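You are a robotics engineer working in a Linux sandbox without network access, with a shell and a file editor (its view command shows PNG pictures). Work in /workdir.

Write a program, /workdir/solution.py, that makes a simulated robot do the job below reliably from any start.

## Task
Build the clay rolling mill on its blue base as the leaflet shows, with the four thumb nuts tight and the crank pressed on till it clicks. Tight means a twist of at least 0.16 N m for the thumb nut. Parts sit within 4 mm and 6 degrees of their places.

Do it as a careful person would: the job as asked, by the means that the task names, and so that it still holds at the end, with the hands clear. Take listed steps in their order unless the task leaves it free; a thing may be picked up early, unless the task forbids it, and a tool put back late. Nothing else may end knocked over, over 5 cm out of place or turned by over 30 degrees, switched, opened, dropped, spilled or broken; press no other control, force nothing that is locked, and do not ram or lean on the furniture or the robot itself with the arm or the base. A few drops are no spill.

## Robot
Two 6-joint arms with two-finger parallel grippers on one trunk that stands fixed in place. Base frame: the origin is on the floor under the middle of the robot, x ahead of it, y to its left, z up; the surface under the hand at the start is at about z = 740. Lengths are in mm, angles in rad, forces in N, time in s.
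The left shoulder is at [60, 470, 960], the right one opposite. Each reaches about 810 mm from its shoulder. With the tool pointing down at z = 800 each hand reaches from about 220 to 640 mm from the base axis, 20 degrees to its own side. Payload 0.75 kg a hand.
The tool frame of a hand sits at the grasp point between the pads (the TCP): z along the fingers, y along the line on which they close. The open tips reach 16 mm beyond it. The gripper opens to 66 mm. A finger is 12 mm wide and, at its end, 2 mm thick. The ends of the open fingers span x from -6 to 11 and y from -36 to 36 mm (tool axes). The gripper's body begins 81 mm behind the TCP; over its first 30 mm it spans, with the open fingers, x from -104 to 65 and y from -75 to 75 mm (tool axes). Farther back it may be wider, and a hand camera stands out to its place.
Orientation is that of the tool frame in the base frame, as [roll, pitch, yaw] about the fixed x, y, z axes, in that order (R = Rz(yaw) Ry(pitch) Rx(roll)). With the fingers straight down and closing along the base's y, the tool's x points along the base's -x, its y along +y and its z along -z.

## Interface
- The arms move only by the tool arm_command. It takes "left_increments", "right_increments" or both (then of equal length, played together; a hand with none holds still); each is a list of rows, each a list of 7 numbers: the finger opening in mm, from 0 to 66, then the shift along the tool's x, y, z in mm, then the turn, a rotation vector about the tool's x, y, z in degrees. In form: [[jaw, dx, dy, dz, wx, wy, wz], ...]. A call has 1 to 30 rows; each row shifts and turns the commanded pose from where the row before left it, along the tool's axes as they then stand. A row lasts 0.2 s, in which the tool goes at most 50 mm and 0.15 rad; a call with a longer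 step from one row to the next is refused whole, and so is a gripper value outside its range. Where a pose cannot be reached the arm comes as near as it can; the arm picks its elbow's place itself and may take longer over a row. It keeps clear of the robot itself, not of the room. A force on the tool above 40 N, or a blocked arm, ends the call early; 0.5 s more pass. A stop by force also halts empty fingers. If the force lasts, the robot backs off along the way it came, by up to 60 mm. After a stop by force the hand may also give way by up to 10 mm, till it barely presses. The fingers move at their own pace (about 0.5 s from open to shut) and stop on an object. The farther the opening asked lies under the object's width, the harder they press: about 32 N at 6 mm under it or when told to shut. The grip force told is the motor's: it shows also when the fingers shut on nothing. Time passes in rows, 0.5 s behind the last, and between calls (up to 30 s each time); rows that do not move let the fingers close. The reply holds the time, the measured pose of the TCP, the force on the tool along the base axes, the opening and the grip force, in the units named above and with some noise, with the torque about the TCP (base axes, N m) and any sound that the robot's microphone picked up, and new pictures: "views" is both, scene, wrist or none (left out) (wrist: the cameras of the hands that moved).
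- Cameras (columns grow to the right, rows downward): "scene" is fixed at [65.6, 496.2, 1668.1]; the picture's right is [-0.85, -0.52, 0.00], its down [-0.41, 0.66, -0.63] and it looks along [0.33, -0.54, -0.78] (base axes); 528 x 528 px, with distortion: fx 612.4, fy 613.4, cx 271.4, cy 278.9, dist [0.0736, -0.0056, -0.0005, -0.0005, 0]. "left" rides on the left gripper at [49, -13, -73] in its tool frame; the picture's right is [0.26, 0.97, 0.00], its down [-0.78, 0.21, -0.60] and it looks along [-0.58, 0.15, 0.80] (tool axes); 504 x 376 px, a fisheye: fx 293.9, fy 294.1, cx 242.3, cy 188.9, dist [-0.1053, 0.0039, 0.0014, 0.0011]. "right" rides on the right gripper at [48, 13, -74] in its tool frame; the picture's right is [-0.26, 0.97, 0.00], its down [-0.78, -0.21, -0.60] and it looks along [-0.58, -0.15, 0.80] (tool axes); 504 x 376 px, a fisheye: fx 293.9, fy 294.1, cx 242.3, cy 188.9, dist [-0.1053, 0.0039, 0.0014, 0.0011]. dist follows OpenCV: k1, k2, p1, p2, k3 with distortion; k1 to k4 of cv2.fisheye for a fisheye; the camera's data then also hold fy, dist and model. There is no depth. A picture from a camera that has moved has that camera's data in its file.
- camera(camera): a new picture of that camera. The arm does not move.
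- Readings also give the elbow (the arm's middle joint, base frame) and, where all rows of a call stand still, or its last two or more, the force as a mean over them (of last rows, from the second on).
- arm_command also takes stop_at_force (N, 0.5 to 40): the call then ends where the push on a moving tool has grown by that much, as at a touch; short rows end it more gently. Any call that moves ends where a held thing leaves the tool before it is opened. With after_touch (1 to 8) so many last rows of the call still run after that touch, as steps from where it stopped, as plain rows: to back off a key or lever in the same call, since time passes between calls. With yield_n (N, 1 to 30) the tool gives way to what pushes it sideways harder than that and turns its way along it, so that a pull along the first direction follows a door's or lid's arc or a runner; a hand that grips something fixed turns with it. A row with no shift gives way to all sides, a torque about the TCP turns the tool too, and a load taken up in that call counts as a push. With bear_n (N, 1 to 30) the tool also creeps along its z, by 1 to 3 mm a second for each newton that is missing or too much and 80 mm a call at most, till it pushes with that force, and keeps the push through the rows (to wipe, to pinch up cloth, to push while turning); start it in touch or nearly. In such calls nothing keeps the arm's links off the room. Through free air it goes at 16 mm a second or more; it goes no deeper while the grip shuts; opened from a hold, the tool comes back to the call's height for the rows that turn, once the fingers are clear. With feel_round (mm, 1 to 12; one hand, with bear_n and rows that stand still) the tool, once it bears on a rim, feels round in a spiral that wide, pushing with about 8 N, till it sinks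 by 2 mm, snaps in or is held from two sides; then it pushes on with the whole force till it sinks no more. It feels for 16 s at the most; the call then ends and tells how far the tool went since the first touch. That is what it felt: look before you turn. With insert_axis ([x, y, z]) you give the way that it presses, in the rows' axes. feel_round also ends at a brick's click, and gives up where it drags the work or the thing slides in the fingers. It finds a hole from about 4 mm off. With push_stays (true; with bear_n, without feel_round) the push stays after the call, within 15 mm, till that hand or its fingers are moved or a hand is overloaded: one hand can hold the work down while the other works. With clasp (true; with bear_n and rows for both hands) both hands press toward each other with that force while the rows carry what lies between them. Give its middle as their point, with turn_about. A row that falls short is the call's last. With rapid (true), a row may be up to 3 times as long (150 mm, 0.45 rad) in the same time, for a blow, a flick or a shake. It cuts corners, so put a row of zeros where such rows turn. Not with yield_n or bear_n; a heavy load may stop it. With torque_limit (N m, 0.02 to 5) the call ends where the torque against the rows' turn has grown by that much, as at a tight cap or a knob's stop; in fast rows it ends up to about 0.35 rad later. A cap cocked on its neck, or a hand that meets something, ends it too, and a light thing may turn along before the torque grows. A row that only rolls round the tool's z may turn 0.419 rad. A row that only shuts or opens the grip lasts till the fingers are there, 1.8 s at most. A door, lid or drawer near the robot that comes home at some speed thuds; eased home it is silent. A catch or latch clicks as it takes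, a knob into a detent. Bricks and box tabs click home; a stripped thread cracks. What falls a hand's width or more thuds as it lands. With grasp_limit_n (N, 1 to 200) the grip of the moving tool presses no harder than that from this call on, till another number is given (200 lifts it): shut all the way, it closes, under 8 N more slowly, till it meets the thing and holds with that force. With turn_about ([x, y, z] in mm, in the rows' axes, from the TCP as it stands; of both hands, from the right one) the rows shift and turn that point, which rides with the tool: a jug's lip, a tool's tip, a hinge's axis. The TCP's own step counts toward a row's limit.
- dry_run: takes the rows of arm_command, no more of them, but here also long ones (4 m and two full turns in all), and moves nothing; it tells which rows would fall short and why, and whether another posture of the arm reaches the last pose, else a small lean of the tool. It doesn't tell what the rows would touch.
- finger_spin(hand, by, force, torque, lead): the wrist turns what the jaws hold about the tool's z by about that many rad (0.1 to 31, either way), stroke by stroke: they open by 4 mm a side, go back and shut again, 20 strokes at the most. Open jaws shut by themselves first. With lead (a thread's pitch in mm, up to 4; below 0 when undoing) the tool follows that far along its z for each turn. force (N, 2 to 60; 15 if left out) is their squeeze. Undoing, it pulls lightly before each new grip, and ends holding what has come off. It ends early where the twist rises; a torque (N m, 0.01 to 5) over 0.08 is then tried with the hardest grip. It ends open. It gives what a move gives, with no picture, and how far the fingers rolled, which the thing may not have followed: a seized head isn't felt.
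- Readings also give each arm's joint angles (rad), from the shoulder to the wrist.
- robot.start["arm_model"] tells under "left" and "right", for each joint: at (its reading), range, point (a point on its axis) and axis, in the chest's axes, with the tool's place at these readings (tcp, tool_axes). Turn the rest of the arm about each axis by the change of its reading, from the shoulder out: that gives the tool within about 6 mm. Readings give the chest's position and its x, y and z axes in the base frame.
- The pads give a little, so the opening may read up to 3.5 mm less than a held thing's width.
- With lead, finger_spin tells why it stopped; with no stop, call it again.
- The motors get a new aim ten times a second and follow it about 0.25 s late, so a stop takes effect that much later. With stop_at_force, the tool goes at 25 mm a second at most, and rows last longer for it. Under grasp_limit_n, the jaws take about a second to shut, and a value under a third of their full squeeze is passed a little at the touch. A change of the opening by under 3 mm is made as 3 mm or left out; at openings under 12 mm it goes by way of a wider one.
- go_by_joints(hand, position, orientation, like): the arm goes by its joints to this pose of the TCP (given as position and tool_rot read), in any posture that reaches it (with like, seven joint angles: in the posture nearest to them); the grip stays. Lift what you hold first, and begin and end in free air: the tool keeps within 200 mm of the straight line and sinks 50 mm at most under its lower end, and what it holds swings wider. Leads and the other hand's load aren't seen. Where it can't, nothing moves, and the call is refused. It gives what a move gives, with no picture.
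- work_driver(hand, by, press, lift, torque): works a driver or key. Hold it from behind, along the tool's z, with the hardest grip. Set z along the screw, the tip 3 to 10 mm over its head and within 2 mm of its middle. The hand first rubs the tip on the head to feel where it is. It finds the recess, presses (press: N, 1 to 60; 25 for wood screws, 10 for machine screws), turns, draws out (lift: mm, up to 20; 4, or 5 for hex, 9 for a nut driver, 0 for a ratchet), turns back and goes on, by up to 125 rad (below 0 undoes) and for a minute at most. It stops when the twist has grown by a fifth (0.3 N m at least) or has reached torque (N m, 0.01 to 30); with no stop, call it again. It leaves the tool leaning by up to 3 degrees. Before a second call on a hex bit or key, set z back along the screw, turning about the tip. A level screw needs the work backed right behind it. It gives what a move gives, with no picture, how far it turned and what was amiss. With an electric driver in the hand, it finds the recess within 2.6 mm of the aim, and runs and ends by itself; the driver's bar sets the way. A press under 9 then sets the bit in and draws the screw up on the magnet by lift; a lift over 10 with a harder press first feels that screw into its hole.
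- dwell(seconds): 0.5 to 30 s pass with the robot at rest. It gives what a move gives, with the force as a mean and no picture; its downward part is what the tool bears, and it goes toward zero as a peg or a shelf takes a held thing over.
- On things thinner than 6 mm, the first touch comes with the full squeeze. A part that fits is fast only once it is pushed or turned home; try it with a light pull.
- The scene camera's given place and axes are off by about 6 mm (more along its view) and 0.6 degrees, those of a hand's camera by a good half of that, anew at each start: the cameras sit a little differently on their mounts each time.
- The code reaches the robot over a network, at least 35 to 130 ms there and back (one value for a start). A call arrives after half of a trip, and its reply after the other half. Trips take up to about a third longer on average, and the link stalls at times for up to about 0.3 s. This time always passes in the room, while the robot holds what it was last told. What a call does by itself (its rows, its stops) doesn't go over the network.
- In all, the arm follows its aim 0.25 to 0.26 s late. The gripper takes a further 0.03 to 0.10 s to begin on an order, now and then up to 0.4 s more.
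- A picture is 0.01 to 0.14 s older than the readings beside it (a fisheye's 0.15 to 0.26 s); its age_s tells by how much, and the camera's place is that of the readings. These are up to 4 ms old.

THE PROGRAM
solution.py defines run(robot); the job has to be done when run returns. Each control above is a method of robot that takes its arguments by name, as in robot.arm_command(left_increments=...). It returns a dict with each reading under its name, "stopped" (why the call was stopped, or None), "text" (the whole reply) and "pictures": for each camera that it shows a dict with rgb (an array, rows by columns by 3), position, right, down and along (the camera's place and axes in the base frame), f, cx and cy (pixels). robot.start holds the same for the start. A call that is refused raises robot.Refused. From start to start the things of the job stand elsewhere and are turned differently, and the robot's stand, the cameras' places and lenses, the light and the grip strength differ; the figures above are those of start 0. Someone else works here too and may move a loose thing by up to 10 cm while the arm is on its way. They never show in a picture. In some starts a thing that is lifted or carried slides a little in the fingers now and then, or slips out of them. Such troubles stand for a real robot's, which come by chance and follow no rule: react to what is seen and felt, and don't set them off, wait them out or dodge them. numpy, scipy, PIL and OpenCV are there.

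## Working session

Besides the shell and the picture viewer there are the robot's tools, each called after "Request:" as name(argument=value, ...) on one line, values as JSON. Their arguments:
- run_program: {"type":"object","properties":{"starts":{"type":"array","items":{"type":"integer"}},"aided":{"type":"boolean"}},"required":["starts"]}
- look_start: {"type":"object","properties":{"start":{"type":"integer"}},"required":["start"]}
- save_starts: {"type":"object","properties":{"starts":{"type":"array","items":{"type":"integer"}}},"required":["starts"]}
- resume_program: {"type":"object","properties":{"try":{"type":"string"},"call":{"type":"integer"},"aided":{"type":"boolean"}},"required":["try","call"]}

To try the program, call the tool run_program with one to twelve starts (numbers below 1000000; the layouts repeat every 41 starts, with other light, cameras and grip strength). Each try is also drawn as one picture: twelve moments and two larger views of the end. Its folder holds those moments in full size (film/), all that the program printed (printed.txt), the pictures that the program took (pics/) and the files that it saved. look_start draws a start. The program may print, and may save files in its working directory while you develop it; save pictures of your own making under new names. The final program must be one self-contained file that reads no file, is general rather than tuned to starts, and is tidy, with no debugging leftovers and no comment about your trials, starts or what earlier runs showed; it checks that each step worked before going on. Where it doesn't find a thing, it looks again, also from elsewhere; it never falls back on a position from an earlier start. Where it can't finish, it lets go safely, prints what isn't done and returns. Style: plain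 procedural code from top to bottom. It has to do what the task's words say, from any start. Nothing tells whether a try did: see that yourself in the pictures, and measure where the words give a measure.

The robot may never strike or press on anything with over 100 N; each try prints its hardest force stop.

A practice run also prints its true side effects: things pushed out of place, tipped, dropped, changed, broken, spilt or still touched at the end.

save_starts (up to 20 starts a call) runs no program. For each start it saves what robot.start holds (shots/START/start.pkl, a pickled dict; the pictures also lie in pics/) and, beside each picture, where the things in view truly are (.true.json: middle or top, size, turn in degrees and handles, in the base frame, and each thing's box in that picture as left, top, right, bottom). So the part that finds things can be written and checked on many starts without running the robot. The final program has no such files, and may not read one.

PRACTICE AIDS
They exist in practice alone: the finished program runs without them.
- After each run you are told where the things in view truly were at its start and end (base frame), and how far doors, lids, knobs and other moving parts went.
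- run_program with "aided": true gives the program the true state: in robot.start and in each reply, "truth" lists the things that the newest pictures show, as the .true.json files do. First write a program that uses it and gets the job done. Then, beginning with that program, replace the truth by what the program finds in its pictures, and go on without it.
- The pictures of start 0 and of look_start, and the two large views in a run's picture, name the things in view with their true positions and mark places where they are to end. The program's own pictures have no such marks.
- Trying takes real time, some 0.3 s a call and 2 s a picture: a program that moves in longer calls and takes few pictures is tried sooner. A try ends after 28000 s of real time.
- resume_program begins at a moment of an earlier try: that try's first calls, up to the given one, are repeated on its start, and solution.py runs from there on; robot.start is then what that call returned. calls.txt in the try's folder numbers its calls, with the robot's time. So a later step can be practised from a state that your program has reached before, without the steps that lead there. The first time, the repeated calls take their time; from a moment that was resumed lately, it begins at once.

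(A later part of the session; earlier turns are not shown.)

```bash
cd /workdir && sed -n 300,580p dev/src/e_see.py
```

```text
        centre = apply(C, other.kind.middle)
        wide = sum(np.arcsin(min(1, k.radius / norm(c))) for k, c in ((kind, middle), (other.kind, centre)))
        if other is not thing and unit(centre) @ unit(middle) > np.cos(wide):
            others.append((other.kind, inverse(C)))
    step, C, edges = np.zeros(6), C0, None
    for lap in range(20):
        if lap % 3 == 0:
            edges = outline(kind, inverse(C)[:3, 3])
            edges = edges[in_sight(view, kind, C, edges[:, :3], others)]
            if len(edges) < 14:
                return None
        uv, normal, J = edge_points(view, C, edges)
        if lap == 0:
            unsure = np.percentile(np.sqrt(np.einsum("ni,ij,nj->n", J, S, J)), 85)
            span = np.clip(2 * unsure + 1.5, 2, 14)
        if lap == 0 and unsure > 3 and thing.carrier is None:
            shape = silhouette(view, kind, C, kind.colour)
            offset = normal @ best_shift(view, shape, view.colours[kind.colour], int(min(3 * unsure, 45)))[0]
            weight = np.full(len(uv), 0.05)
        else:
            offset, clear = find_edges(view, uv, normal, span)
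            weight = clear / (1 + (3 * offset / span) ** 2) / (0.3 * span) ** 2
        H = J.T @ (weight[:, None] * J)
        evidence = J.T @ (weight * offset) + H @ step
        pull = np.linalg.solve(np.eye(6) + H @ S, evidence)
        moved, step = np.abs(J @ (S @ pull - step)).max(), S @ pull
        C = C0 @ from_step(step)
        if lap > 0 and span == 2 and moved < 0.15:
            break
        if lap > 0 and (moved < 0.08 * span or lap % 4 == 0):
            span = max(0.68 * span, 2)
    shape = silhouette(view, kind, C)
    rim = ~(pixels(shape, uv + 2.5 * normal) & pixels(shape, uv - 2.5 * normal))
    rim = rim if rim.sum() > 8 else np.ones(len(uv), bool)
    whole = ~hidden(kind.solids, inverse(C)[:3, 3], kind.edges[:, :3])
    return Record(C=C, H=H, slope=evidence - H @ step, others=others, surprise=np.sqrt(step @ pull), shape=shape,
                  range=norm(middle), share=colour_share(view, kind, C, others, shape, view.shades if thing.seen else view.colours),
                  support=np.mean(((np.abs(offset) < 1.3) & (clear > 0.3))[rim]),
                  shown=in_sight(view, kind, C, kind.edges[whole, :3], others).mean())


def absorb(job, arm, thing, result, change):
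    """Adds what one fit says to the change that the filter's state still has to make."""
    C, A, S = expect(job, arm, thing)
    gain = job.doubt @ A.T @ np.linalg.inv(np.eye(6) + result.H @ S)
    job.doubt = job.doubt - gain @ result.H @ A @ job.doubt
    job.doubt = (job.doubt + job.doubt.T) / 2
    return change + gain @ (result.slope + result.H @ (to_step(inverse(C) @ result.C) - A @ change))


def commit(job, change):
    for arm in job.arms:
        arm.errors, arm.slopes = arm.errors + change[slot(job, arm)], None
    for thing in job.things:
        thing.pose = thing.pose @ from_step(change[slot(job, thing)])


def fade(job, arm):
    """The passing part of an arm's error is lost as the arm moves on."""
    mm, degrees = apart(arm.faded_at, arm.read)
    keep, last = 0.85 * np.exp(-(mm + 3 * degrees) / 80), slot(job, arm).stop
    own = slice(last - 6, last)
    arm.errors[-6:] *= keep
    job.doubt[own] *= keep
    job.doubt[:, own] *= keep
    job.doubt[own, own] += (1 - keep ** 2) * np.diag(ARM_SPREAD[-6:] ** 2)
    arm.faded_at, arm.slopes = arm.read, None
    return own, keep


def convincing(result, strict=False):
    if result is None:
        return False
    if strict:
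        return result.share > 0.6 and result.support > 0.72 and result.shown > 0.5 and result.surprise < 5
    plain = result.share > 0.7 and result.support > 0.85
    return result.share > 0.4 and result.support > 0.55 and result.shown > 0.12 and result.surprise < (8 if plain else 5.5)


def accept(job, view, arm, thing, result):
    commit(job, absorb(job, arm, thing, result, np.zeros(len(job.doubt))))
    view.fits.append((thing, result))
    thing.seen, thing.missed, thing.seen_at = thing.seen + 1, 0, job.looks
    view.known |= grow(result.shape, 2)
    if thing.kind is DRIVER and thing.carrier is None:
        check_long_end(view, thing, result)
        if thing.long_end < 0:
            thing.long_end *= -1
            put_on_table(job, thing, thing.pose @ spin(Z * np.pi), 1, 1)


def fit_loosely(job, view, arm, thing, mm, degrees):
    """Tries whether a thing has been shifted a little; if it is not found so, nothing changes."""
    before = job.doubt.copy()
    loosen(job, thing, (mm, mm, 0), (0, 0, degrees))
    result = fit(job, view, arm, thing)
    if convincing(result, strict=True):
        return result
    job.doubt = before
    return None


def track(job, view, arm, thing):
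    result = fit(job, view, arm, thing)
    in_view = result is not None and result.shown > 0.55 and result.range < 480
    if in_view and not convincing(result) and thing.carrier is None:
        result = fit_loosely(job, view, arm, thing, 6, 8) or result
    if convincing(result):
        accept(job, view, arm, thing, result)
    elif in_view and thing.carrier is None:
        thing.missed += 2 if result.share < 0.25 else 1
        if thing is not job.base and thing.missed >= min(thing.seen, 2 if result.range < 260 else 3):
            forget(job, thing)
    elif result is not None and result.share > 0.4:
        view.known |= grow(result.shape, 2)


def refit(job, view, arm, thing, guesses, mm, degrees, axes=None):
    """Unless the picture plainly bears out a thing's pose, tries these others, with that spread, and keeps the best."""
    def merit(result):
        return result.support + 0.3 * min(result.share, 0.9) + min(result.shown, 0.3) if convincing(result) else 0

    best = max([merit(result) + 0.08 for other, result in view.fits if other is thing] + [1.2]), thing.pose, None
    if best[0] > 1.5:
        return
    before = job.doubt.copy()
    loosen(job, thing, mm, degrees, axes=axes)
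    for guess in guesses:
        thing.pose = guess
        result = fit(job, view, arm, thing)
        if merit(result) > best[0]:
            best = merit(result), guess, result
    _, thing.pose, result = best
    if result is None:
        job.doubt = before
    else:
        accept(job, view, arm, thing, result)


def on_plane(view, camera, uv, height):
    direction = camera[:3, :3] @ ray(view.lens, uv)
    return camera[:3, 3] + direction * (height - camera[2, 3]) / min(direction[2], -0.05)


def in_work_area(job, p):
    return 170 < p[0] < (job.leaflet[0] if abs(p[1] - job.leaflet[1]) < 220 else 740) and abs(p[1]) < 640


def discover(job, view, arm, kind):
    """Looks for things of a kind in those patches of its colour that nothing known explains."""
    camera = true_pose(arm) @ arm.mount
    colour = view.colours[kind.colour] & view.free & ~view.known
    depth = cv2.distanceTransform(cv2.morphologyEx(colour.astype(np.uint8), cv2.MORPH_CLOSE, np.ones((3, 3))),
                                  cv2.DIST_L2, 3)
    core = kind.rims[0].mean(0)
    for _ in range(25):
        _, thick, _, seed = cv2.minMaxLoc(depth)
        if thick < 2.5:
            return
        cv2.circle(depth, seed, int(2 * thick + 8), 0, -1)
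        p = on_plane(view, camera, seed, TABLE + kind.lies + core[2])
        scale = view.lens["f"] / norm(p - camera[:3, 3])
        if not in_work_area(job, p) or scale < 0.6 or not 0.1 * kind.radius < thick / scale < kind.radius + 5:
            continue
        best = (0.33, None)
        for yaw in np.arange(0, kind.period, 12 * DEG):
            T = frame(turn(Z * yaw), p) @ shift(-core)
            shape = silhouette(view, kind, inverse(camera) @ T, kind.colour)
            offset, score = best_shift(view, shape, colour, int(0.6 * kind.radius * scale) + 3)
            if kind is CRANK:
                hub = silhouette(view, kind, inverse(camera) @ T, "black")
                score += best_shift(view, hub, view.colours["black"], 3)[1] - 0.3
            if score > best[0]:
                best = score, shift(on_plane(view, camera, seed + offset, p[2]) - p) @ T
        if best[1] is None:
            continue
        clashing = [t for t in job.things if t.kind is not REST and distance(
            kind.solids, apply(inverse(best[1]) @ place_of(t), t.kind.skin)).min() < -4]
        if any(t.seen_at == job.looks or t.carrier is not None for t in clashing if t.kind.radius > 0.5 * kind.radius):
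            continue
        thing = add_thing(job, kind, best[1], 4, 7)
        result = fit(job, view, arm, thing)
        if not convincing(result, strict=True) or not stands_out(view, kind, result.shape):
            forget(job, thing)
            continue
        loosen(job, thing, (25, 25, 0), (0, 0, 6))
        accept(job, view, arm, thing, result)
        depth[view.known] = 0
        for other in clashing:
            if other.carrier is None:
                forget(job, other)


def stands_out(view, kind, shape):
    """Whether a shape lies on the bare table and its colour ends with it."""
    around = grow(shape, 8) & ~grow(shape, 3) & view.free & ~view.known
    return (view.colours["grey"][around].sum() > 0.4 * around.sum()
            and view.colours[kind.colour][around].sum() < 0.25 * around.sum())


def check_long_end(view, thing, result):
    """Gathers, picture by picture, at which end the drive roller's long journal lies."""
    votes = []
    for end in PAIR:
        tip = Record(edges=np.zeros((0, 6)), solids=[rod(Y * end * 83, Y * end * 96, 4.5)])
        edges = outline(tip, inverse(result.C)[:3, 3])
        if len(edges) == 0 or not in_sight(view, DRIVER, result.C, edges[:, :3] * [1.2, 1, 1.2], result.others).all():
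            return
        votes.append(find_edges(view, *edge_points(view, result.C, edges)[:2], 2)[1].mean())
    thing.long_end += votes[0] - votes[1]


def study(job, arm, picture):
    """Brings all that is known up to date with one picture of a hand's camera."""
    fade(job, arm)
    job.looks += 1
    view = open_view(picture)
    view.known, view.fits = np.zeros_like(view.free), []
    hide_fingers(view, arm)
    sort_colours(view, arm)
    for thing in sorted(job.things, key=lambda t: (t.carrier is not None, t.missed, -t.kind.radius)):
        if thing.kind is not REST:
            track(job, view, arm, thing)
    for kind in KINDS:
        if not (kind is BASE and of_kind(job, BASE)) and (kind is BASE or arm.knows_base):
            discover(job, view, arm, kind)
        arm.knows_base |= any(t.seen_at == job.looks for t in of_kind(job, BASE))
    return view


def of_kind(job, kind):
    return sorted((t for t in job.things if t.kind is kind), key=lambda t: (t.missed - t.seen))


def upright(thing):
    return frame(turn(Z * heading(thing.pose)), [*thing.pose[:2, 3], TABLE + thing.kind.lies])


def study_all(job, replies):
    """Works through the first pictures twice, and after each pass solves for arms and things at once."""
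    for trust in (1.0, 0.25):
        job.things, job.doubt, views = [], np.diag(np.tile(trust * ARM_SPREAD, 2) ** 2), []
        for arm, reply in replies:
            take_readings(arm, reply)
            views.append(study(job, arm, reply["pictures"][arm.name]))
        for _ in range(4):
            job.doubt = np.pad(np.diag(np.tile(ARM_SPREAD, 2) ** 2), (0, 6 * len(job.things)))
            change = np.zeros(len(job.doubt))
            for arm in job.arms:
                arm.errors[-6:] = 0
                change[slot(job, arm)] = -arm.errors
            for thing in job.things:
                put_on_table(job, thing, upright(thing), 60, 20)
            for (arm, reply), view in zip(replies, views):
                take_readings(arm, reply)
                passing, keep = fade(job, arm)
                change[passing] *= keep
                for thing, result in view.fits:
                    if known(job, thing) and apart(expect(job, arm, thing)[0], result.C)[1] < 20:
                        change = absorb(job, arm, thing, result, change)
            commit(job, change)
    for (arm, reply), view in zip(replies, views):
        take_readings(arm, reply)
        map_table(job, arm, view)


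def map_table(job, arm, view):
    """Counts for each place on the table how often it was in sight, and how often it was bare."""
    P = apply(inverse(true_pose(arm) @ arm.mount), GRID)
    uv = project(view.lens, P)
    watched = (P[:, 2] > 10) & (np.linalg.norm(P, axis=1) < 480) & pixels(view.free & ~view.known, uv)
    job.watched += watched
    job.bare += watched & pixels(view.colours["grey"], uv)


def known(job, thing):
    return any(t is thing for t in job.things)
```

```bash
cd /workdir && cat dev/src/f_plan.py dev/src/g_order.py
```

```text
# ---------------------------------------------------------------- planning grips and paths

EASY_REACH, FULL_REACH, TRUNK = 530.0, 594.0, 160.0
JOINT_MARGIN = np.array([0.3, 0.022, 0.15, 0.13, 0.17, 0.05])
HAND = [box((-28, 28), (-77, 77), (-125, -81)), box((-32, 32), (-32, 32), (-235, -125)),
        box((-106, -28), (-25, 25), (-140, -87)), box((28, 66), (-26, 26), (-100, -70))]
HAND_CORNERS = np.vstack([list(product(*zip(s.a, s.b))) for s in HAND])
# Fingers that come in askew turn a block into line as they close. These are such turns, each with its cost.
STRAIGHT = [(np.zeros(3), 0)]
ASKEW = sorted(((np.array([a, 0, b]) * DEG, abs(a) / 5 + abs(b) / 4)
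                for a, b in product((0, 12, -12, 24, -24), (0, 22, -22))), key=lambda tilt: tilt[1])


def make_holds(points, width, leans, closes_along_x=False, tilts=STRAIGHT):
    """Ways to hold a thing, as tool frames in its own frame, with the lean about the closing line."""
    base = pointing((0, 0, 0), 90.0 * closes_along_x)
    return [Record(tool=shift(p) @ base @ spin(-Y * lean * DEG), width=width, lean=lean, tilts=tilts,
                   cost=cost + abs(lean) / 20 + (lean / 35) ** 2) for p, cost in points for lean in leans]


def equip_kinds():
    """Gives each kind its holds, and the turns that leave it alike."""
    leans, half_turn = (0, 10, -10, 20, -20, 30, -30, 40, -40, 50), [np.eye(4), spin(Z * np.pi)]
    for kind in KINDS:
        kind.alike = half_turn
    for kind in (BEARING, SPACER, CAP):
        top = kind.solids[0].b[2]
        kind.holds = make_holds([((x, 0, top + up), abs(x) / 8 + abs(up + 4) / 12)
                                 for x, up in ((0, -4), (0, 1), (-15, -2), (15, -2), (-30, -2))], 20, leans, tilts=ASKEW)
    for kind in (IDLER, DRIVER):
        kind.holds = make_holds([((0, 0, 8), 0), ((0, 0, 12), 1), ((0, -14, 11), 1.5), ((0, 14, 11), 1.5)], 32, leans, True)
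        kind.holds += [Record(**{**vars(h), "tool": spin(Z * np.pi) @ h.tool}) for h in kind.holds]
        kind.alike = [spin(Y * a * DEG) for a in (0, 12, -12, 24, -24)]
    IDLER.alike = IDLER.alike + [spin(Z * np.pi) @ S for S in IDLER.alike]
    BOARD.holds = make_holds([((0, y, 65.5), abs(y) / 20) for y in (0, -25, 25)], 52, leans, True)
    BOARD.holds += make_holds([((0, s * 48.2, 70), 2.5) for s in PAIR], 52, leans, True)
    BOARD.holds += make_holds([((0, s * 48.2, 74), 3) for s in PAIR], 7.7, leans)
    NUT.holds = make_holds([((0, 0, 20.5), 0)], 25, (0,))
    for lean in (10, 20, 30, 38, 46, 53):
        NUT.holds += make_holds([(apply(pointing(Z * 12, 0, lean), (-3.5, 0, -9 - lean / 20)), 0)], 25, (lean,))
    NUT.alike = [spin(Z * a * DEG) for a in range(0, 360, 15)]
    CRANK.holds = []
    for lean, side in product((-30, -20, -10, 0, 10), PAIR):
        tip = pointing((21 + 0.12 * lean, -20, 2), 90 - 90 * side, side * lean)
        CRANK.holds += [Record(tool=tip @ shift((-3.8, 0, -17)), width=7.5, lean=lean, tilts=STRAIGHT,
                               cost=2 - 2 * side + (lean + 30) / 7)]
    CRANK.alike = [np.eye(4)]


equip_kinds()


def strain(arm, T, grace=0.0):
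    """How awkward a pose is for an arm; infinite where it cannot get there."""
    far = reach(arm, T)
    if far > FULL_REACH + 2 * grace:
        return np.inf
    q = joints_of(arm, T)
    if far > FULL_REACH - 12 or q[1] > JOINT_HIGH[1] - 0.08:
        q = joints_for(arm, T)
    room = (np.minimum(q - JOINT_LOW, JOINT_HIGH - q) - JOINT_MARGIN).min()
    return np.inf if room < 0 else (max(0, far - EASY_REACH) / 28) ** 2 + max(0, 1 - room / 0.3) * 2 + abs(q[5]) / 4


def cloud_of(things):
    return np.vstack([np.zeros((0, 3))] + [apply(place_of(t), t.kind.cloud) for t in things])


def obstacles(job, *leave_out):
    return cloud_of([t for t in job.things if not any(t is o for o in leave_out) and not in_hand(t)])


def in_hand(thing):
    return thing.carrier is not None and thing.carrier.kind is None


def hand_distance(Q, gap):
    """Distance of points, given in the tool frame, from the hand."""
    x, y, back = Q[:, 0] - 3, np.abs(Q[:, 1]) - gap / 2, 17 - Q[:, 2]
    width = np.maximum(-x - np.minimum(5 + 0.36 * back, 31), x - np.minimum(6.5 + 0.27 * back, 24))
    out = np.c_[0.95 * width, np.maximum(-y, 0.92 * (y - np.minimum(2.2 + 0.43 * back, 26))), np.abs(back - 49) - 49]
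    finger = np.linalg.norm(np.maximum(out, 0), axis=1) + np.minimum(out.max(1), 0)
    return np.minimum(finger, distance(HAND, Q))


def clearance(job, T, gap, cloud, load=None):
    """How far the hand at T, and the thing that it holds, keep from table, trunk, leaflet and the points."""
    tips = [(x, s * (gap / 2 + 2), 17) for x in (-2, 9) for s in PAIR]
    corners = apply(T, np.vstack([tips, HAND_CORNERS]))
    low, high = corners.min(0) - 30, corners.max(0) + 30
    room = min(corners[:4, 2].min() - TABLE + 2, corners[4:, 2].min() - TABLE - 8, corners[:, 0].min() - TRUNK + 10)
    facing = corners[np.abs(corners[:, 1] - job.leaflet[1]) < 230]
    if len(facing):
        room = min(room, (job.leaflet[0] + 0.3 * (facing[:, 2] - TABLE) - facing[:, 0]).min())
    near = cloud[((cloud > low) & (cloud < high)).all(1)]
    if len(near):
        room = min(room, hand_distance(apply(inverse(T), near), gap).min())
    if load is not None:
        carried = T @ load.pose
        near = cloud[np.linalg.norm(cloud - apply(carried, load.kind.middle), axis=1) < load.kind.radius + 30]
        room = min(room, apply(carried, load.kind.cloud)[:, 2].min() - TABLE,
                   distance(load.kind.solids, apply(inverse(carried), near)).min(initial=30))
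    return room


def crowding(room):
    return np.inf if room < 1.0 else 2 * max(0, 1 - room / 5) ** 2


def backed(T, by):
    return T @ shift(-Z * by)


def way_to_take(job, arm, kind, T, hold, cloud):
    """The best tool pose for taking a thing at T with this hold."""
    best = Record(cost=np.inf)
    for tilt, extra in hold.tilts:
        if extra >= best.cost:
            break
        tools = [(spin(tilt, apply(S @ hold.tool, 10 * Z)) @ S @ hold.tool, S) for S in kind.alike]
        options = [(strain(arm, T @ tool) + extra + norm(S[:2, 2]), tool, S) for tool, S in tools]
        for cost, tool, S in sorted(options, key=lambda o: o[0]):
            for rank, spare in enumerate((17, 28, 38) if extra else (14, 9)):
                if cost + rank < best.cost:
                    jaw = min(66, hold.width + spare)
                    total = cost + rank + crowding(min(clearance(job, backed(T @ tool, by), jaw, cloud) for by in (0, 20, 45)))
                    if total < best.cost:
                        best = Record(cost=total, arm=arm, hold=hold, jaw=jaw, tool=tool, held=inverse(S @ hold.tool))
    return best


def way_to_put(job, arm, goals, tool, width, cloud, drops=(0,), rise=25, grace=0.0):
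    """The best of the goal poses for a thing that is held with the tool at `tool` in its frame."""
    best = Record(cost=np.inf)
    for cost, k in sorted((strain(arm, shift(Z * rise) @ T @ tool, grace) + extra, k) for k, (T, extra) in enumerate(goals)):
        T = goals[k][0]
        for drop in drops:
            if cost + drop / 8 < best.cost:
                room = grace + min(clearance(job, shift(Z * (drop + up)) @ T @ tool, width + 4, cloud) for up in (0, rise / 2))
                if cost + drop / 8 + crowding(room) < best.cost:
                    best = Record(cost=cost + drop / 8 + crowding(room), goal=T, drop=drop)
    return best


def alike_goals(kind, T):
    return [(T @ S, norm(S[:2, 2])) for S in kind.alike]


def way_to_fit(job, arm, seat, site, tool, width, cloud, grace=0.0):
    """The best way of bringing a held thing to its seat on a mill at `site`."""
    kind, T = seat.kind, site @ seat.pose
    lean = np.arccos(min(1, -tool[2, 2])) / DEG
    if kind is NUT and lean > 5 or kind is BOARD and width < 20:
        return Record(cost=np.inf)
    if kind is CRANK:
        # With its arm raised and the fingers leaning toward the gap between the nuts, there is most room for them.
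        raised = (11.5 if tool[0, 0] < 0 else 15) * DEG - np.arctan2(tool[0, 2], -tool[2, 2])
        goals = [(shift(-8 * T[:3, 1]) @ T @ spin(-Y * raised), 0)]
        way = way_to_put(job, arm, goals, tool, width, cloud, grace=grace + 4, rise=0)
        return Record(cost=way.cost, goal=T @ spin(-Y * raised), drop=0)
    drops = (0, 4, 8, 12) if kind in (BEARING, SPACER, CAP) else (0,)
    rise = 20 if kind is NUT else 0.6 * (TABLE + STUD_TOP - T[2, 3])
    return way_to_put(job, arm, alike_goals(kind, T), tool, width, cloud, drops, rise, grace)


def fitting_holds(job, seat, site, cloud):
    """The holds with which an arm could bring a part to this seat, best first."""
    ways = [(hold.cost + way_to_fit(job, arm, seat, site, hold.tool, hold.width, cloud).cost, arm, hold)
            for arm in job.arms for hold in seat.kind.holds if abs(hold.lean) <= (20 if seat.entry > 20 else 30)]
    if min(w[0] for w in ways) == np.inf:
        raise Trouble(f"no hand reaches the place of the {seat.kind.name}")
    return sorted((w for w in ways if w[0] < np.inf), key=lambda w: w[0])


def direct_way(job, kind, T, fitting, cloud):
    """The best way of taking a thing at T that also suits its seat."""
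    best = Record(cost=np.inf)
    cloud = np.vstack([cloud, apply(T, kind.cloud)])
    for cost, arm, hold in fitting:
        if cost < best.cost:
            way = way_to_take(job, arm, kind, T, hold, cloud)
            way.cost += cost
            best = way if way.cost < best.cost else best
    return best


def find_bounds(job):
    """The table's near edge and the foot of the leaflet, from the map of the bare table."""
    x, y = (GRID[:, :2] - spot(job.base)[:2]).T
    rows = np.unique(GRID[:, 0])
    bare = np.array([job.bare[m].sum() / max(1, job.watched[m].sum()) for m in (
        (GRID[:, 0] == row) & (np.abs(y) < 170) for row in rows)]) > 0.6
    behind = rows[~bare & (rows > spot(job.base)[0] + 130)]
    job.edge = rows[bare].min() - 5
    job.leaflet = behind.min(initial=rows[-1]) - 5, spot(job.base)[1]


def bare_table(job):
    """A map of how far each place is from anything but the bare table."""
    bare = (job.bare >= 1) & (job.bare >= 0.6 * job.watched)
    bare = cv2.morphologyEx(np.pad(bare.reshape(65, -1), 1).astype(np.uint8), cv2.MORPH_CLOSE, np.ones((3, 3)))
    bare[[0, -1]], bare[:, [0, -1]] = 0, 0
    return 10 * cv2.distanceTransform(bare, cv2.DIST_L2, 5)[1:-1, 1:-1].ravel() - 5


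def grid_index(P):
    cell = np.clip(np.round((P[:, :2] - GRID[0, :2]) / 10).astype(int), 0, (64, 120))
    return cell[:, 0] * 121 + cell[:, 1]


def free_table(job, cloud):
    """A map of how far each place is from all these points and from the edges of the bare table."""
    free = np.ones(len(GRID), np.uint8)
    free[grid_index(cloud)] = 0
    return np.minimum(10 * cv2.distanceTransform(free.reshape(65, -1), cv2.DIST_L2, 5).ravel() - 5, bare_table(job))


def ways_to_take(job, thing, arms, *leave_out):
    """The best way of taking a thing for each arm and each lean."""
    cloud = obstacles(job, *leave_out)
    ways = [way_to_take(job, arm, thing.kind, place_of(thing), hold, cloud) for arm in arms for hold in thing.kind.holds]
    best = {}
    for way in sorted((w for w in ways if w.cost < np.inf), key=lambda w: w.cost + w.hold.cost):
        best.setdefault((way.arm.name, way.hold.lean), way)
    return list(best.values())


def way_round(job, thing, takes, onward, keep_clear, later):
    """One of the takes and a free place for the thing, where one of the onward holds can take it among `later`."""
    kind, cloud = thing.kind, obstacles(job, thing)
    free, options = free_table(job, np.vstack([cloud, keep_clear])), []
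    places = (free > 22) & (np.round(GRID[:, :2] / 10) % 2 == 0).all(1) & (np.abs(GRID[:, 1]) < 470)
    for p, yaw in product(GRID[places], np.arange(0, kind.period, 30 * DEG)):
        T = frame(turn(Z * yaw), p + Z * (16 if kind in (IDLER, DRIVER) else kind.lies))
        room = free[grid_index(apply(T, kind.cloud[::9]))].min()
        second = min(c + least_strain(arm, kind, T, hold) for c, arm, hold in onward[:4]) if room >= 14 else np.inf
        if second < np.inf:
            extra = 3 * max(0, 1 - room / 35) + norm(p - spot(thing)) / 300
            options += [(w.cost + w.hold.cost + least_strain(w.arm, kind, T, w.hold) + second + extra, extra, w, T)
                        for w in takes[:8]]
    best = Record(cost=np.inf)
    for bound, extra, way, T in sorted(options, key=lambda o: o[0])[:400]:
        if bound >= best.cost - 0.5:
            break
        put = way_to_put(job, way.arm, alike_goals(kind, T), way.hold.tool, way.hold.width + 6, cloud)
        if put.cost < np.inf:
            cost = way.cost + way.hold.cost + put.cost + extra + direct_way(job, kind, T, onward[:6], later).cost
            best = Record(cost=cost, thing=thing, take=way, goal=T) if cost < best.cost else best
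    return best


def least_strain(arm, kind, T, hold):
    if norm(T[:3, 3] - arm.shoulder) > FULL_REACH + 60 + 3 * abs(hold.lean):
        return np.inf
    return min(strain(arm, T @ S @ hold.tool) for S in kind.alike[::1 + (kind is NUT)])


def within_reach(arm, T):
    wrist = T[:3, 3] - arm.links[2] * T[:3, 2] - arm.shoulder
    allowed = np.sqrt(max(0, FULL_REACH ** 2 - wrist[2] ** 2))
    return shift(-unit(wrist * [1, 1, 0]) * max(0, norm(wrist[:2]) - allowed)) @ T


def path_to(job, arm, T):
    """A joint path to T that rises as far as needed to pass over everything. A load is kept as low as that allows."""
    here, cloud = true_pose(arm), obstacles(job)

    def room(q):
        return clearance(job, true_pose(arm, q), arm.jaw, cloud, arm.held)

    path = straight(arm, here, T)
    mm, degrees = apart(here, T)
    if degrees < 25 and mm < 120 and min(map(room, path)) > min(12, room(arm.joints) - 0.5, room(path[-1]) - 0.5):
        return path
    floor = (max if arm.held is None else min)(here[2, 3], T[2, 3])
    heights = np.arange(floor, max(floor, 1000) + 15, 15)
    ends = [[joints_for(arm, within_reach(arm, shift(Z * (z - end[2, 3])) @ end)) for end in (here, T)] for z in heights]
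    count = int(max(mm / 12, np.abs(path[-1] - arm.joints).max() / 0.06)) + 2
    levels = np.array([np.linspace(first, last, count) for first, last in ends])
    needed = np.array([next((k + 1 for k in reversed(range(len(heights) - 1)) if room(levels[k, j]) < 15), 0)
                       for j in range(count)])
    needed[[0, -1]] = np.maximum(needed[[0, -1]], (np.array([here[2, 3], T[2, 3]]) - floor) // 15)
    steps = np.arange(count)
    chosen = (needed - 2 * np.maximum(0, np.abs(steps - steps[:, None]) - 2)).max(1).clip(0, len(heights) - 1)
    middle = list(levels[chosen, steps])
    return straight(arm, here, true_pose(arm, middle[0])) + middle + straight(arm, true_pose(arm, middle[-1]), T)



# ---------------------------------------------------------------- planning the build

def make_seat(kind, p, entry, out=Z):
    """entry: how far from its seat, in the direction `out`, a part first meets what guides it there."""
    return Record(kind=kind, pose=shift(p), entry=entry, out=out, part=None, fitting=None, tight=False, done=False)


def make_seats():
    """The parts' places on the base, in the order of the leaflet."""
    def blocks(kind, z):
        return [make_seat(kind, (0, s * STUD_Y, z), STUD_TOP - z) for s in (1, -1)]

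    return [*blocks(BEARING, PLATE), make_seat(IDLER, (0, 0, 46), 16),
            *(make_seat(BOARD, (s * POCKET_X, 0, 8), 8) for s in (1, -1)),
            *blocks(SPACER, 46), make_seat(DRIVER, (0, 0, 83), 16), *blocks(CAP, 83),
            *(make_seat(NUT, (t * STUD_X, s * STUD_Y, 113), 13) for s in (1, -1) for t in (1, -1)),
            make_seat(CRANK, (0, -81, 83), 17, -Y)]


def loose(job, kind):
    """The parts of a kind that still lie on the table, from left to right."""
    wanted = sum(seat.kind is kind and seat.part is None for seat in job.seats)
    return sorted([t for t in of_kind(job, kind) if t.carrier is None][:wanted], key=lambda t: -spot(t)[1])


def pairs(job):
    """Each empty seat with the loose part that is meant for it."""
    waiting = {kind.name: loose(job, kind) for kind in KINDS}
    return [(seat, waiting[seat.kind.name].pop(0)) for seat in job.seats if seat.part is None and waiting[seat.kind.name]]


def mill_cloud(job, T, seat):
    """The mill on a base at T, as it stands when a seat's turn comes."""
    earlier = job.seats[:[s is seat for s in job.seats].index(True)]
    return apply(T, np.vstack([BASE.cloud] + [apply(s.pose, s.kind.cloud) for s in earlier]))


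def along(route):
    return [between(A, B, share) for A, B in zip(route, route[1:]) for share in np.linspace(0, 1, 9)]


def swept(route):
    """Points of the table that the base's plate passes over."""
    plate = np.array(list(product(np.linspace(-75, 75, 17), np.linspace(-90, 90, 19), [0])))
    return np.vstack([apply(T, plate) for T in along(route)])


def in_lane(thing, route):
    """Whether the base would come too near to a thing on its route."""
    P = apply(place_of(thing), thing.kind.cloud[::3])
    P[:, 2] = np.maximum(TABLE, P[:, 2] - 20)
    gaps = [distance(BASE.solids[:1], apply(inverse(T), P)).min() for T in along(route)]
    return min(gaps) < min(9, gaps[0] - 1)


def awkwardness(job, T):
    """How far the arms have to stretch to the studs and pockets of a base at T."""
    tools = [pointing(apply(T, (s * STUD_X, t * STUD_Y, STUD_TOP + 30))) for s in PAIR for t in PAIR]
    tools.append(pointing(apply(T, (POCKET_X - 25, 0, 80))))
    return sum((max(0, min(reach(arm, tool) for arm in job.arms) - EASY_REACH) / 28) ** 2 for tool in tools)


def route_for_base(job):
    """Poses through which the base can slide to where the arms reach all of it easily."""
    here, options = upright(job.base), []
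    nearest = min(max(job.edge + 82, 335), here[0, 3])
    for x, y in product(nearest + np.array([0, 10, 20]), range(-50, 51, 10)):
        goal = shift((x, y, TABLE))
        for route in ([here, goal], [here, shift((x, here[1, 3], TABLE)), goal]):
            kinds = [t.kind for t in job.things if t is not job.base and t.carrier is None and in_lane(t, route)]
            effort = sum(100 if kind in (REST, IDLER, DRIVER) else 1 for kind in kinds) + 0.3 * len(route)
            options.append((awkwardness(job, goal) + apart(here, goal)[0] / 80 + effort, route))
    return min(options, key=lambda o: o[0])[1]


def stud_hold(job, arm, route):
    """The best pose of the tool, in the base's frame, for drawing it by the near stud on the arm's side."""
    others, best = obstacles(job, job.base), (np.inf, None)
    for height, yaw, lean in product((55, 70, 85), (30, 45, 60, 75), (15, 22, 29, 36, 43)):
        tool = pointing((-STUD_X, arm.side * STUD_Y, height), -arm.side * yaw, lean)
        cost = max(strain(arm, T @ tool) for T in route) + height / 20
        if cost < best[0] and (arm.side * apply(tool, HAND_CORNERS)[:, 1]).min() > 12:
            room = min(clearance(job, backed(T @ tool, by), 26, np.vstack([others, apply(T, BASE.cloud)]))
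                       for T in (route[0], between(*route[:2], 0.5), *route[1:]) for by in (0, 20, 40))
            if cost + crowding(room - 2) < best[0]:
                best = cost + crowding(room - 2), tool
    return best[1]


def fitters_of(fitting):
    """The arms that can fit a part without much trouble."""
    return list({arm.name: arm for cost, arm, _ in fitting if cost < fitting[0][0] + 4}.values())


def holds_of(arms, kind):
    return sorted(((hold.cost, arm, hold) for arm in arms for hold in kind.holds), key=lambda h: h[0])


def way_to_free(job, thing, keep_clear):
    """A way of moving aside a neighbour that keeps the hands from a thing."""
    for other in sorted(job.things, key=lambda t: norm(spot(t) - spot(thing)))[1:5]:
        if other.carrier is None and other.kind not in (BASE, REST, IDLER, DRIVER):
            for take in ways_to_take(job, thing, job.arms, other)[:1]:
                tool = place_of(thing) @ take.tool
                hand = apply(tool, np.array(list(product((-20, 20, 60), range(-70, 71, 20), range(-150, 20, 10)))))
                way = way_round(job, other, ways_to_take(job, other, job.arms), holds_of(job.arms, other.kind),
                                np.vstack([keep_clear, hand]), obstacles(job, other))
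                if way.cost < np.inf:
                    return way
    return Record(cost=np.inf)


def next_move(job, thing, fitting, mill, keep_clear):
    """Where to set a part down so that it can be fitted to the mill; else a step toward that."""
    takes, fitters = ways_to_take(job, thing, job.arms), fitters_of(fitting)
    if not takes:
        return way_to_free(job, thing, keep_clear)
    way = way_round(job, thing, takes, fitting, keep_clear, np.vstack([obstacles(job, thing, job.base), mill]))
    if way.cost == np.inf and not any(w.arm is arm for w in takes for arm in fitters):
        way = way_round(job, thing, takes, holds_of(fitters, thing.kind), GRID[:0], obstacles(job, thing))
    if way.cost == np.inf and len(keep_clear):
        way = way_round(job, thing, takes, holds_of(job.arms, thing.kind), keep_clear, obstacles(job, thing))
    return way


def next_clearing(job, route):
    """The way of moving the next part that has to go before the base is drawn along its route."""
    for seat, thing in sorted(pairs(job), key=lambda pair: abs(spot(pair[1])[1] - route[-1][1, 3]) + spot(pair[1])[0]):
        mill = mill_cloud(job, route[-1], seat)
        seat.fitting = seat.fitting or fitting_holds(job, seat, route[-1], mill)
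        holds, cloud = holds_of(fitters_of(seat.fitting), thing.kind), np.vstack([obstacles(job, job.base), mill])
        if thing.kind not in (IDLER, DRIVER) and thing.moves < 3 and (
                in_lane(thing, route) or direct_way(job, thing.kind, place_of(thing), holds, cloud).cost == np.inf):
            way = next_move(job, thing, seat.fitting, mill, swept(route))
            if way.cost < np.inf:
                return way
    return None
```

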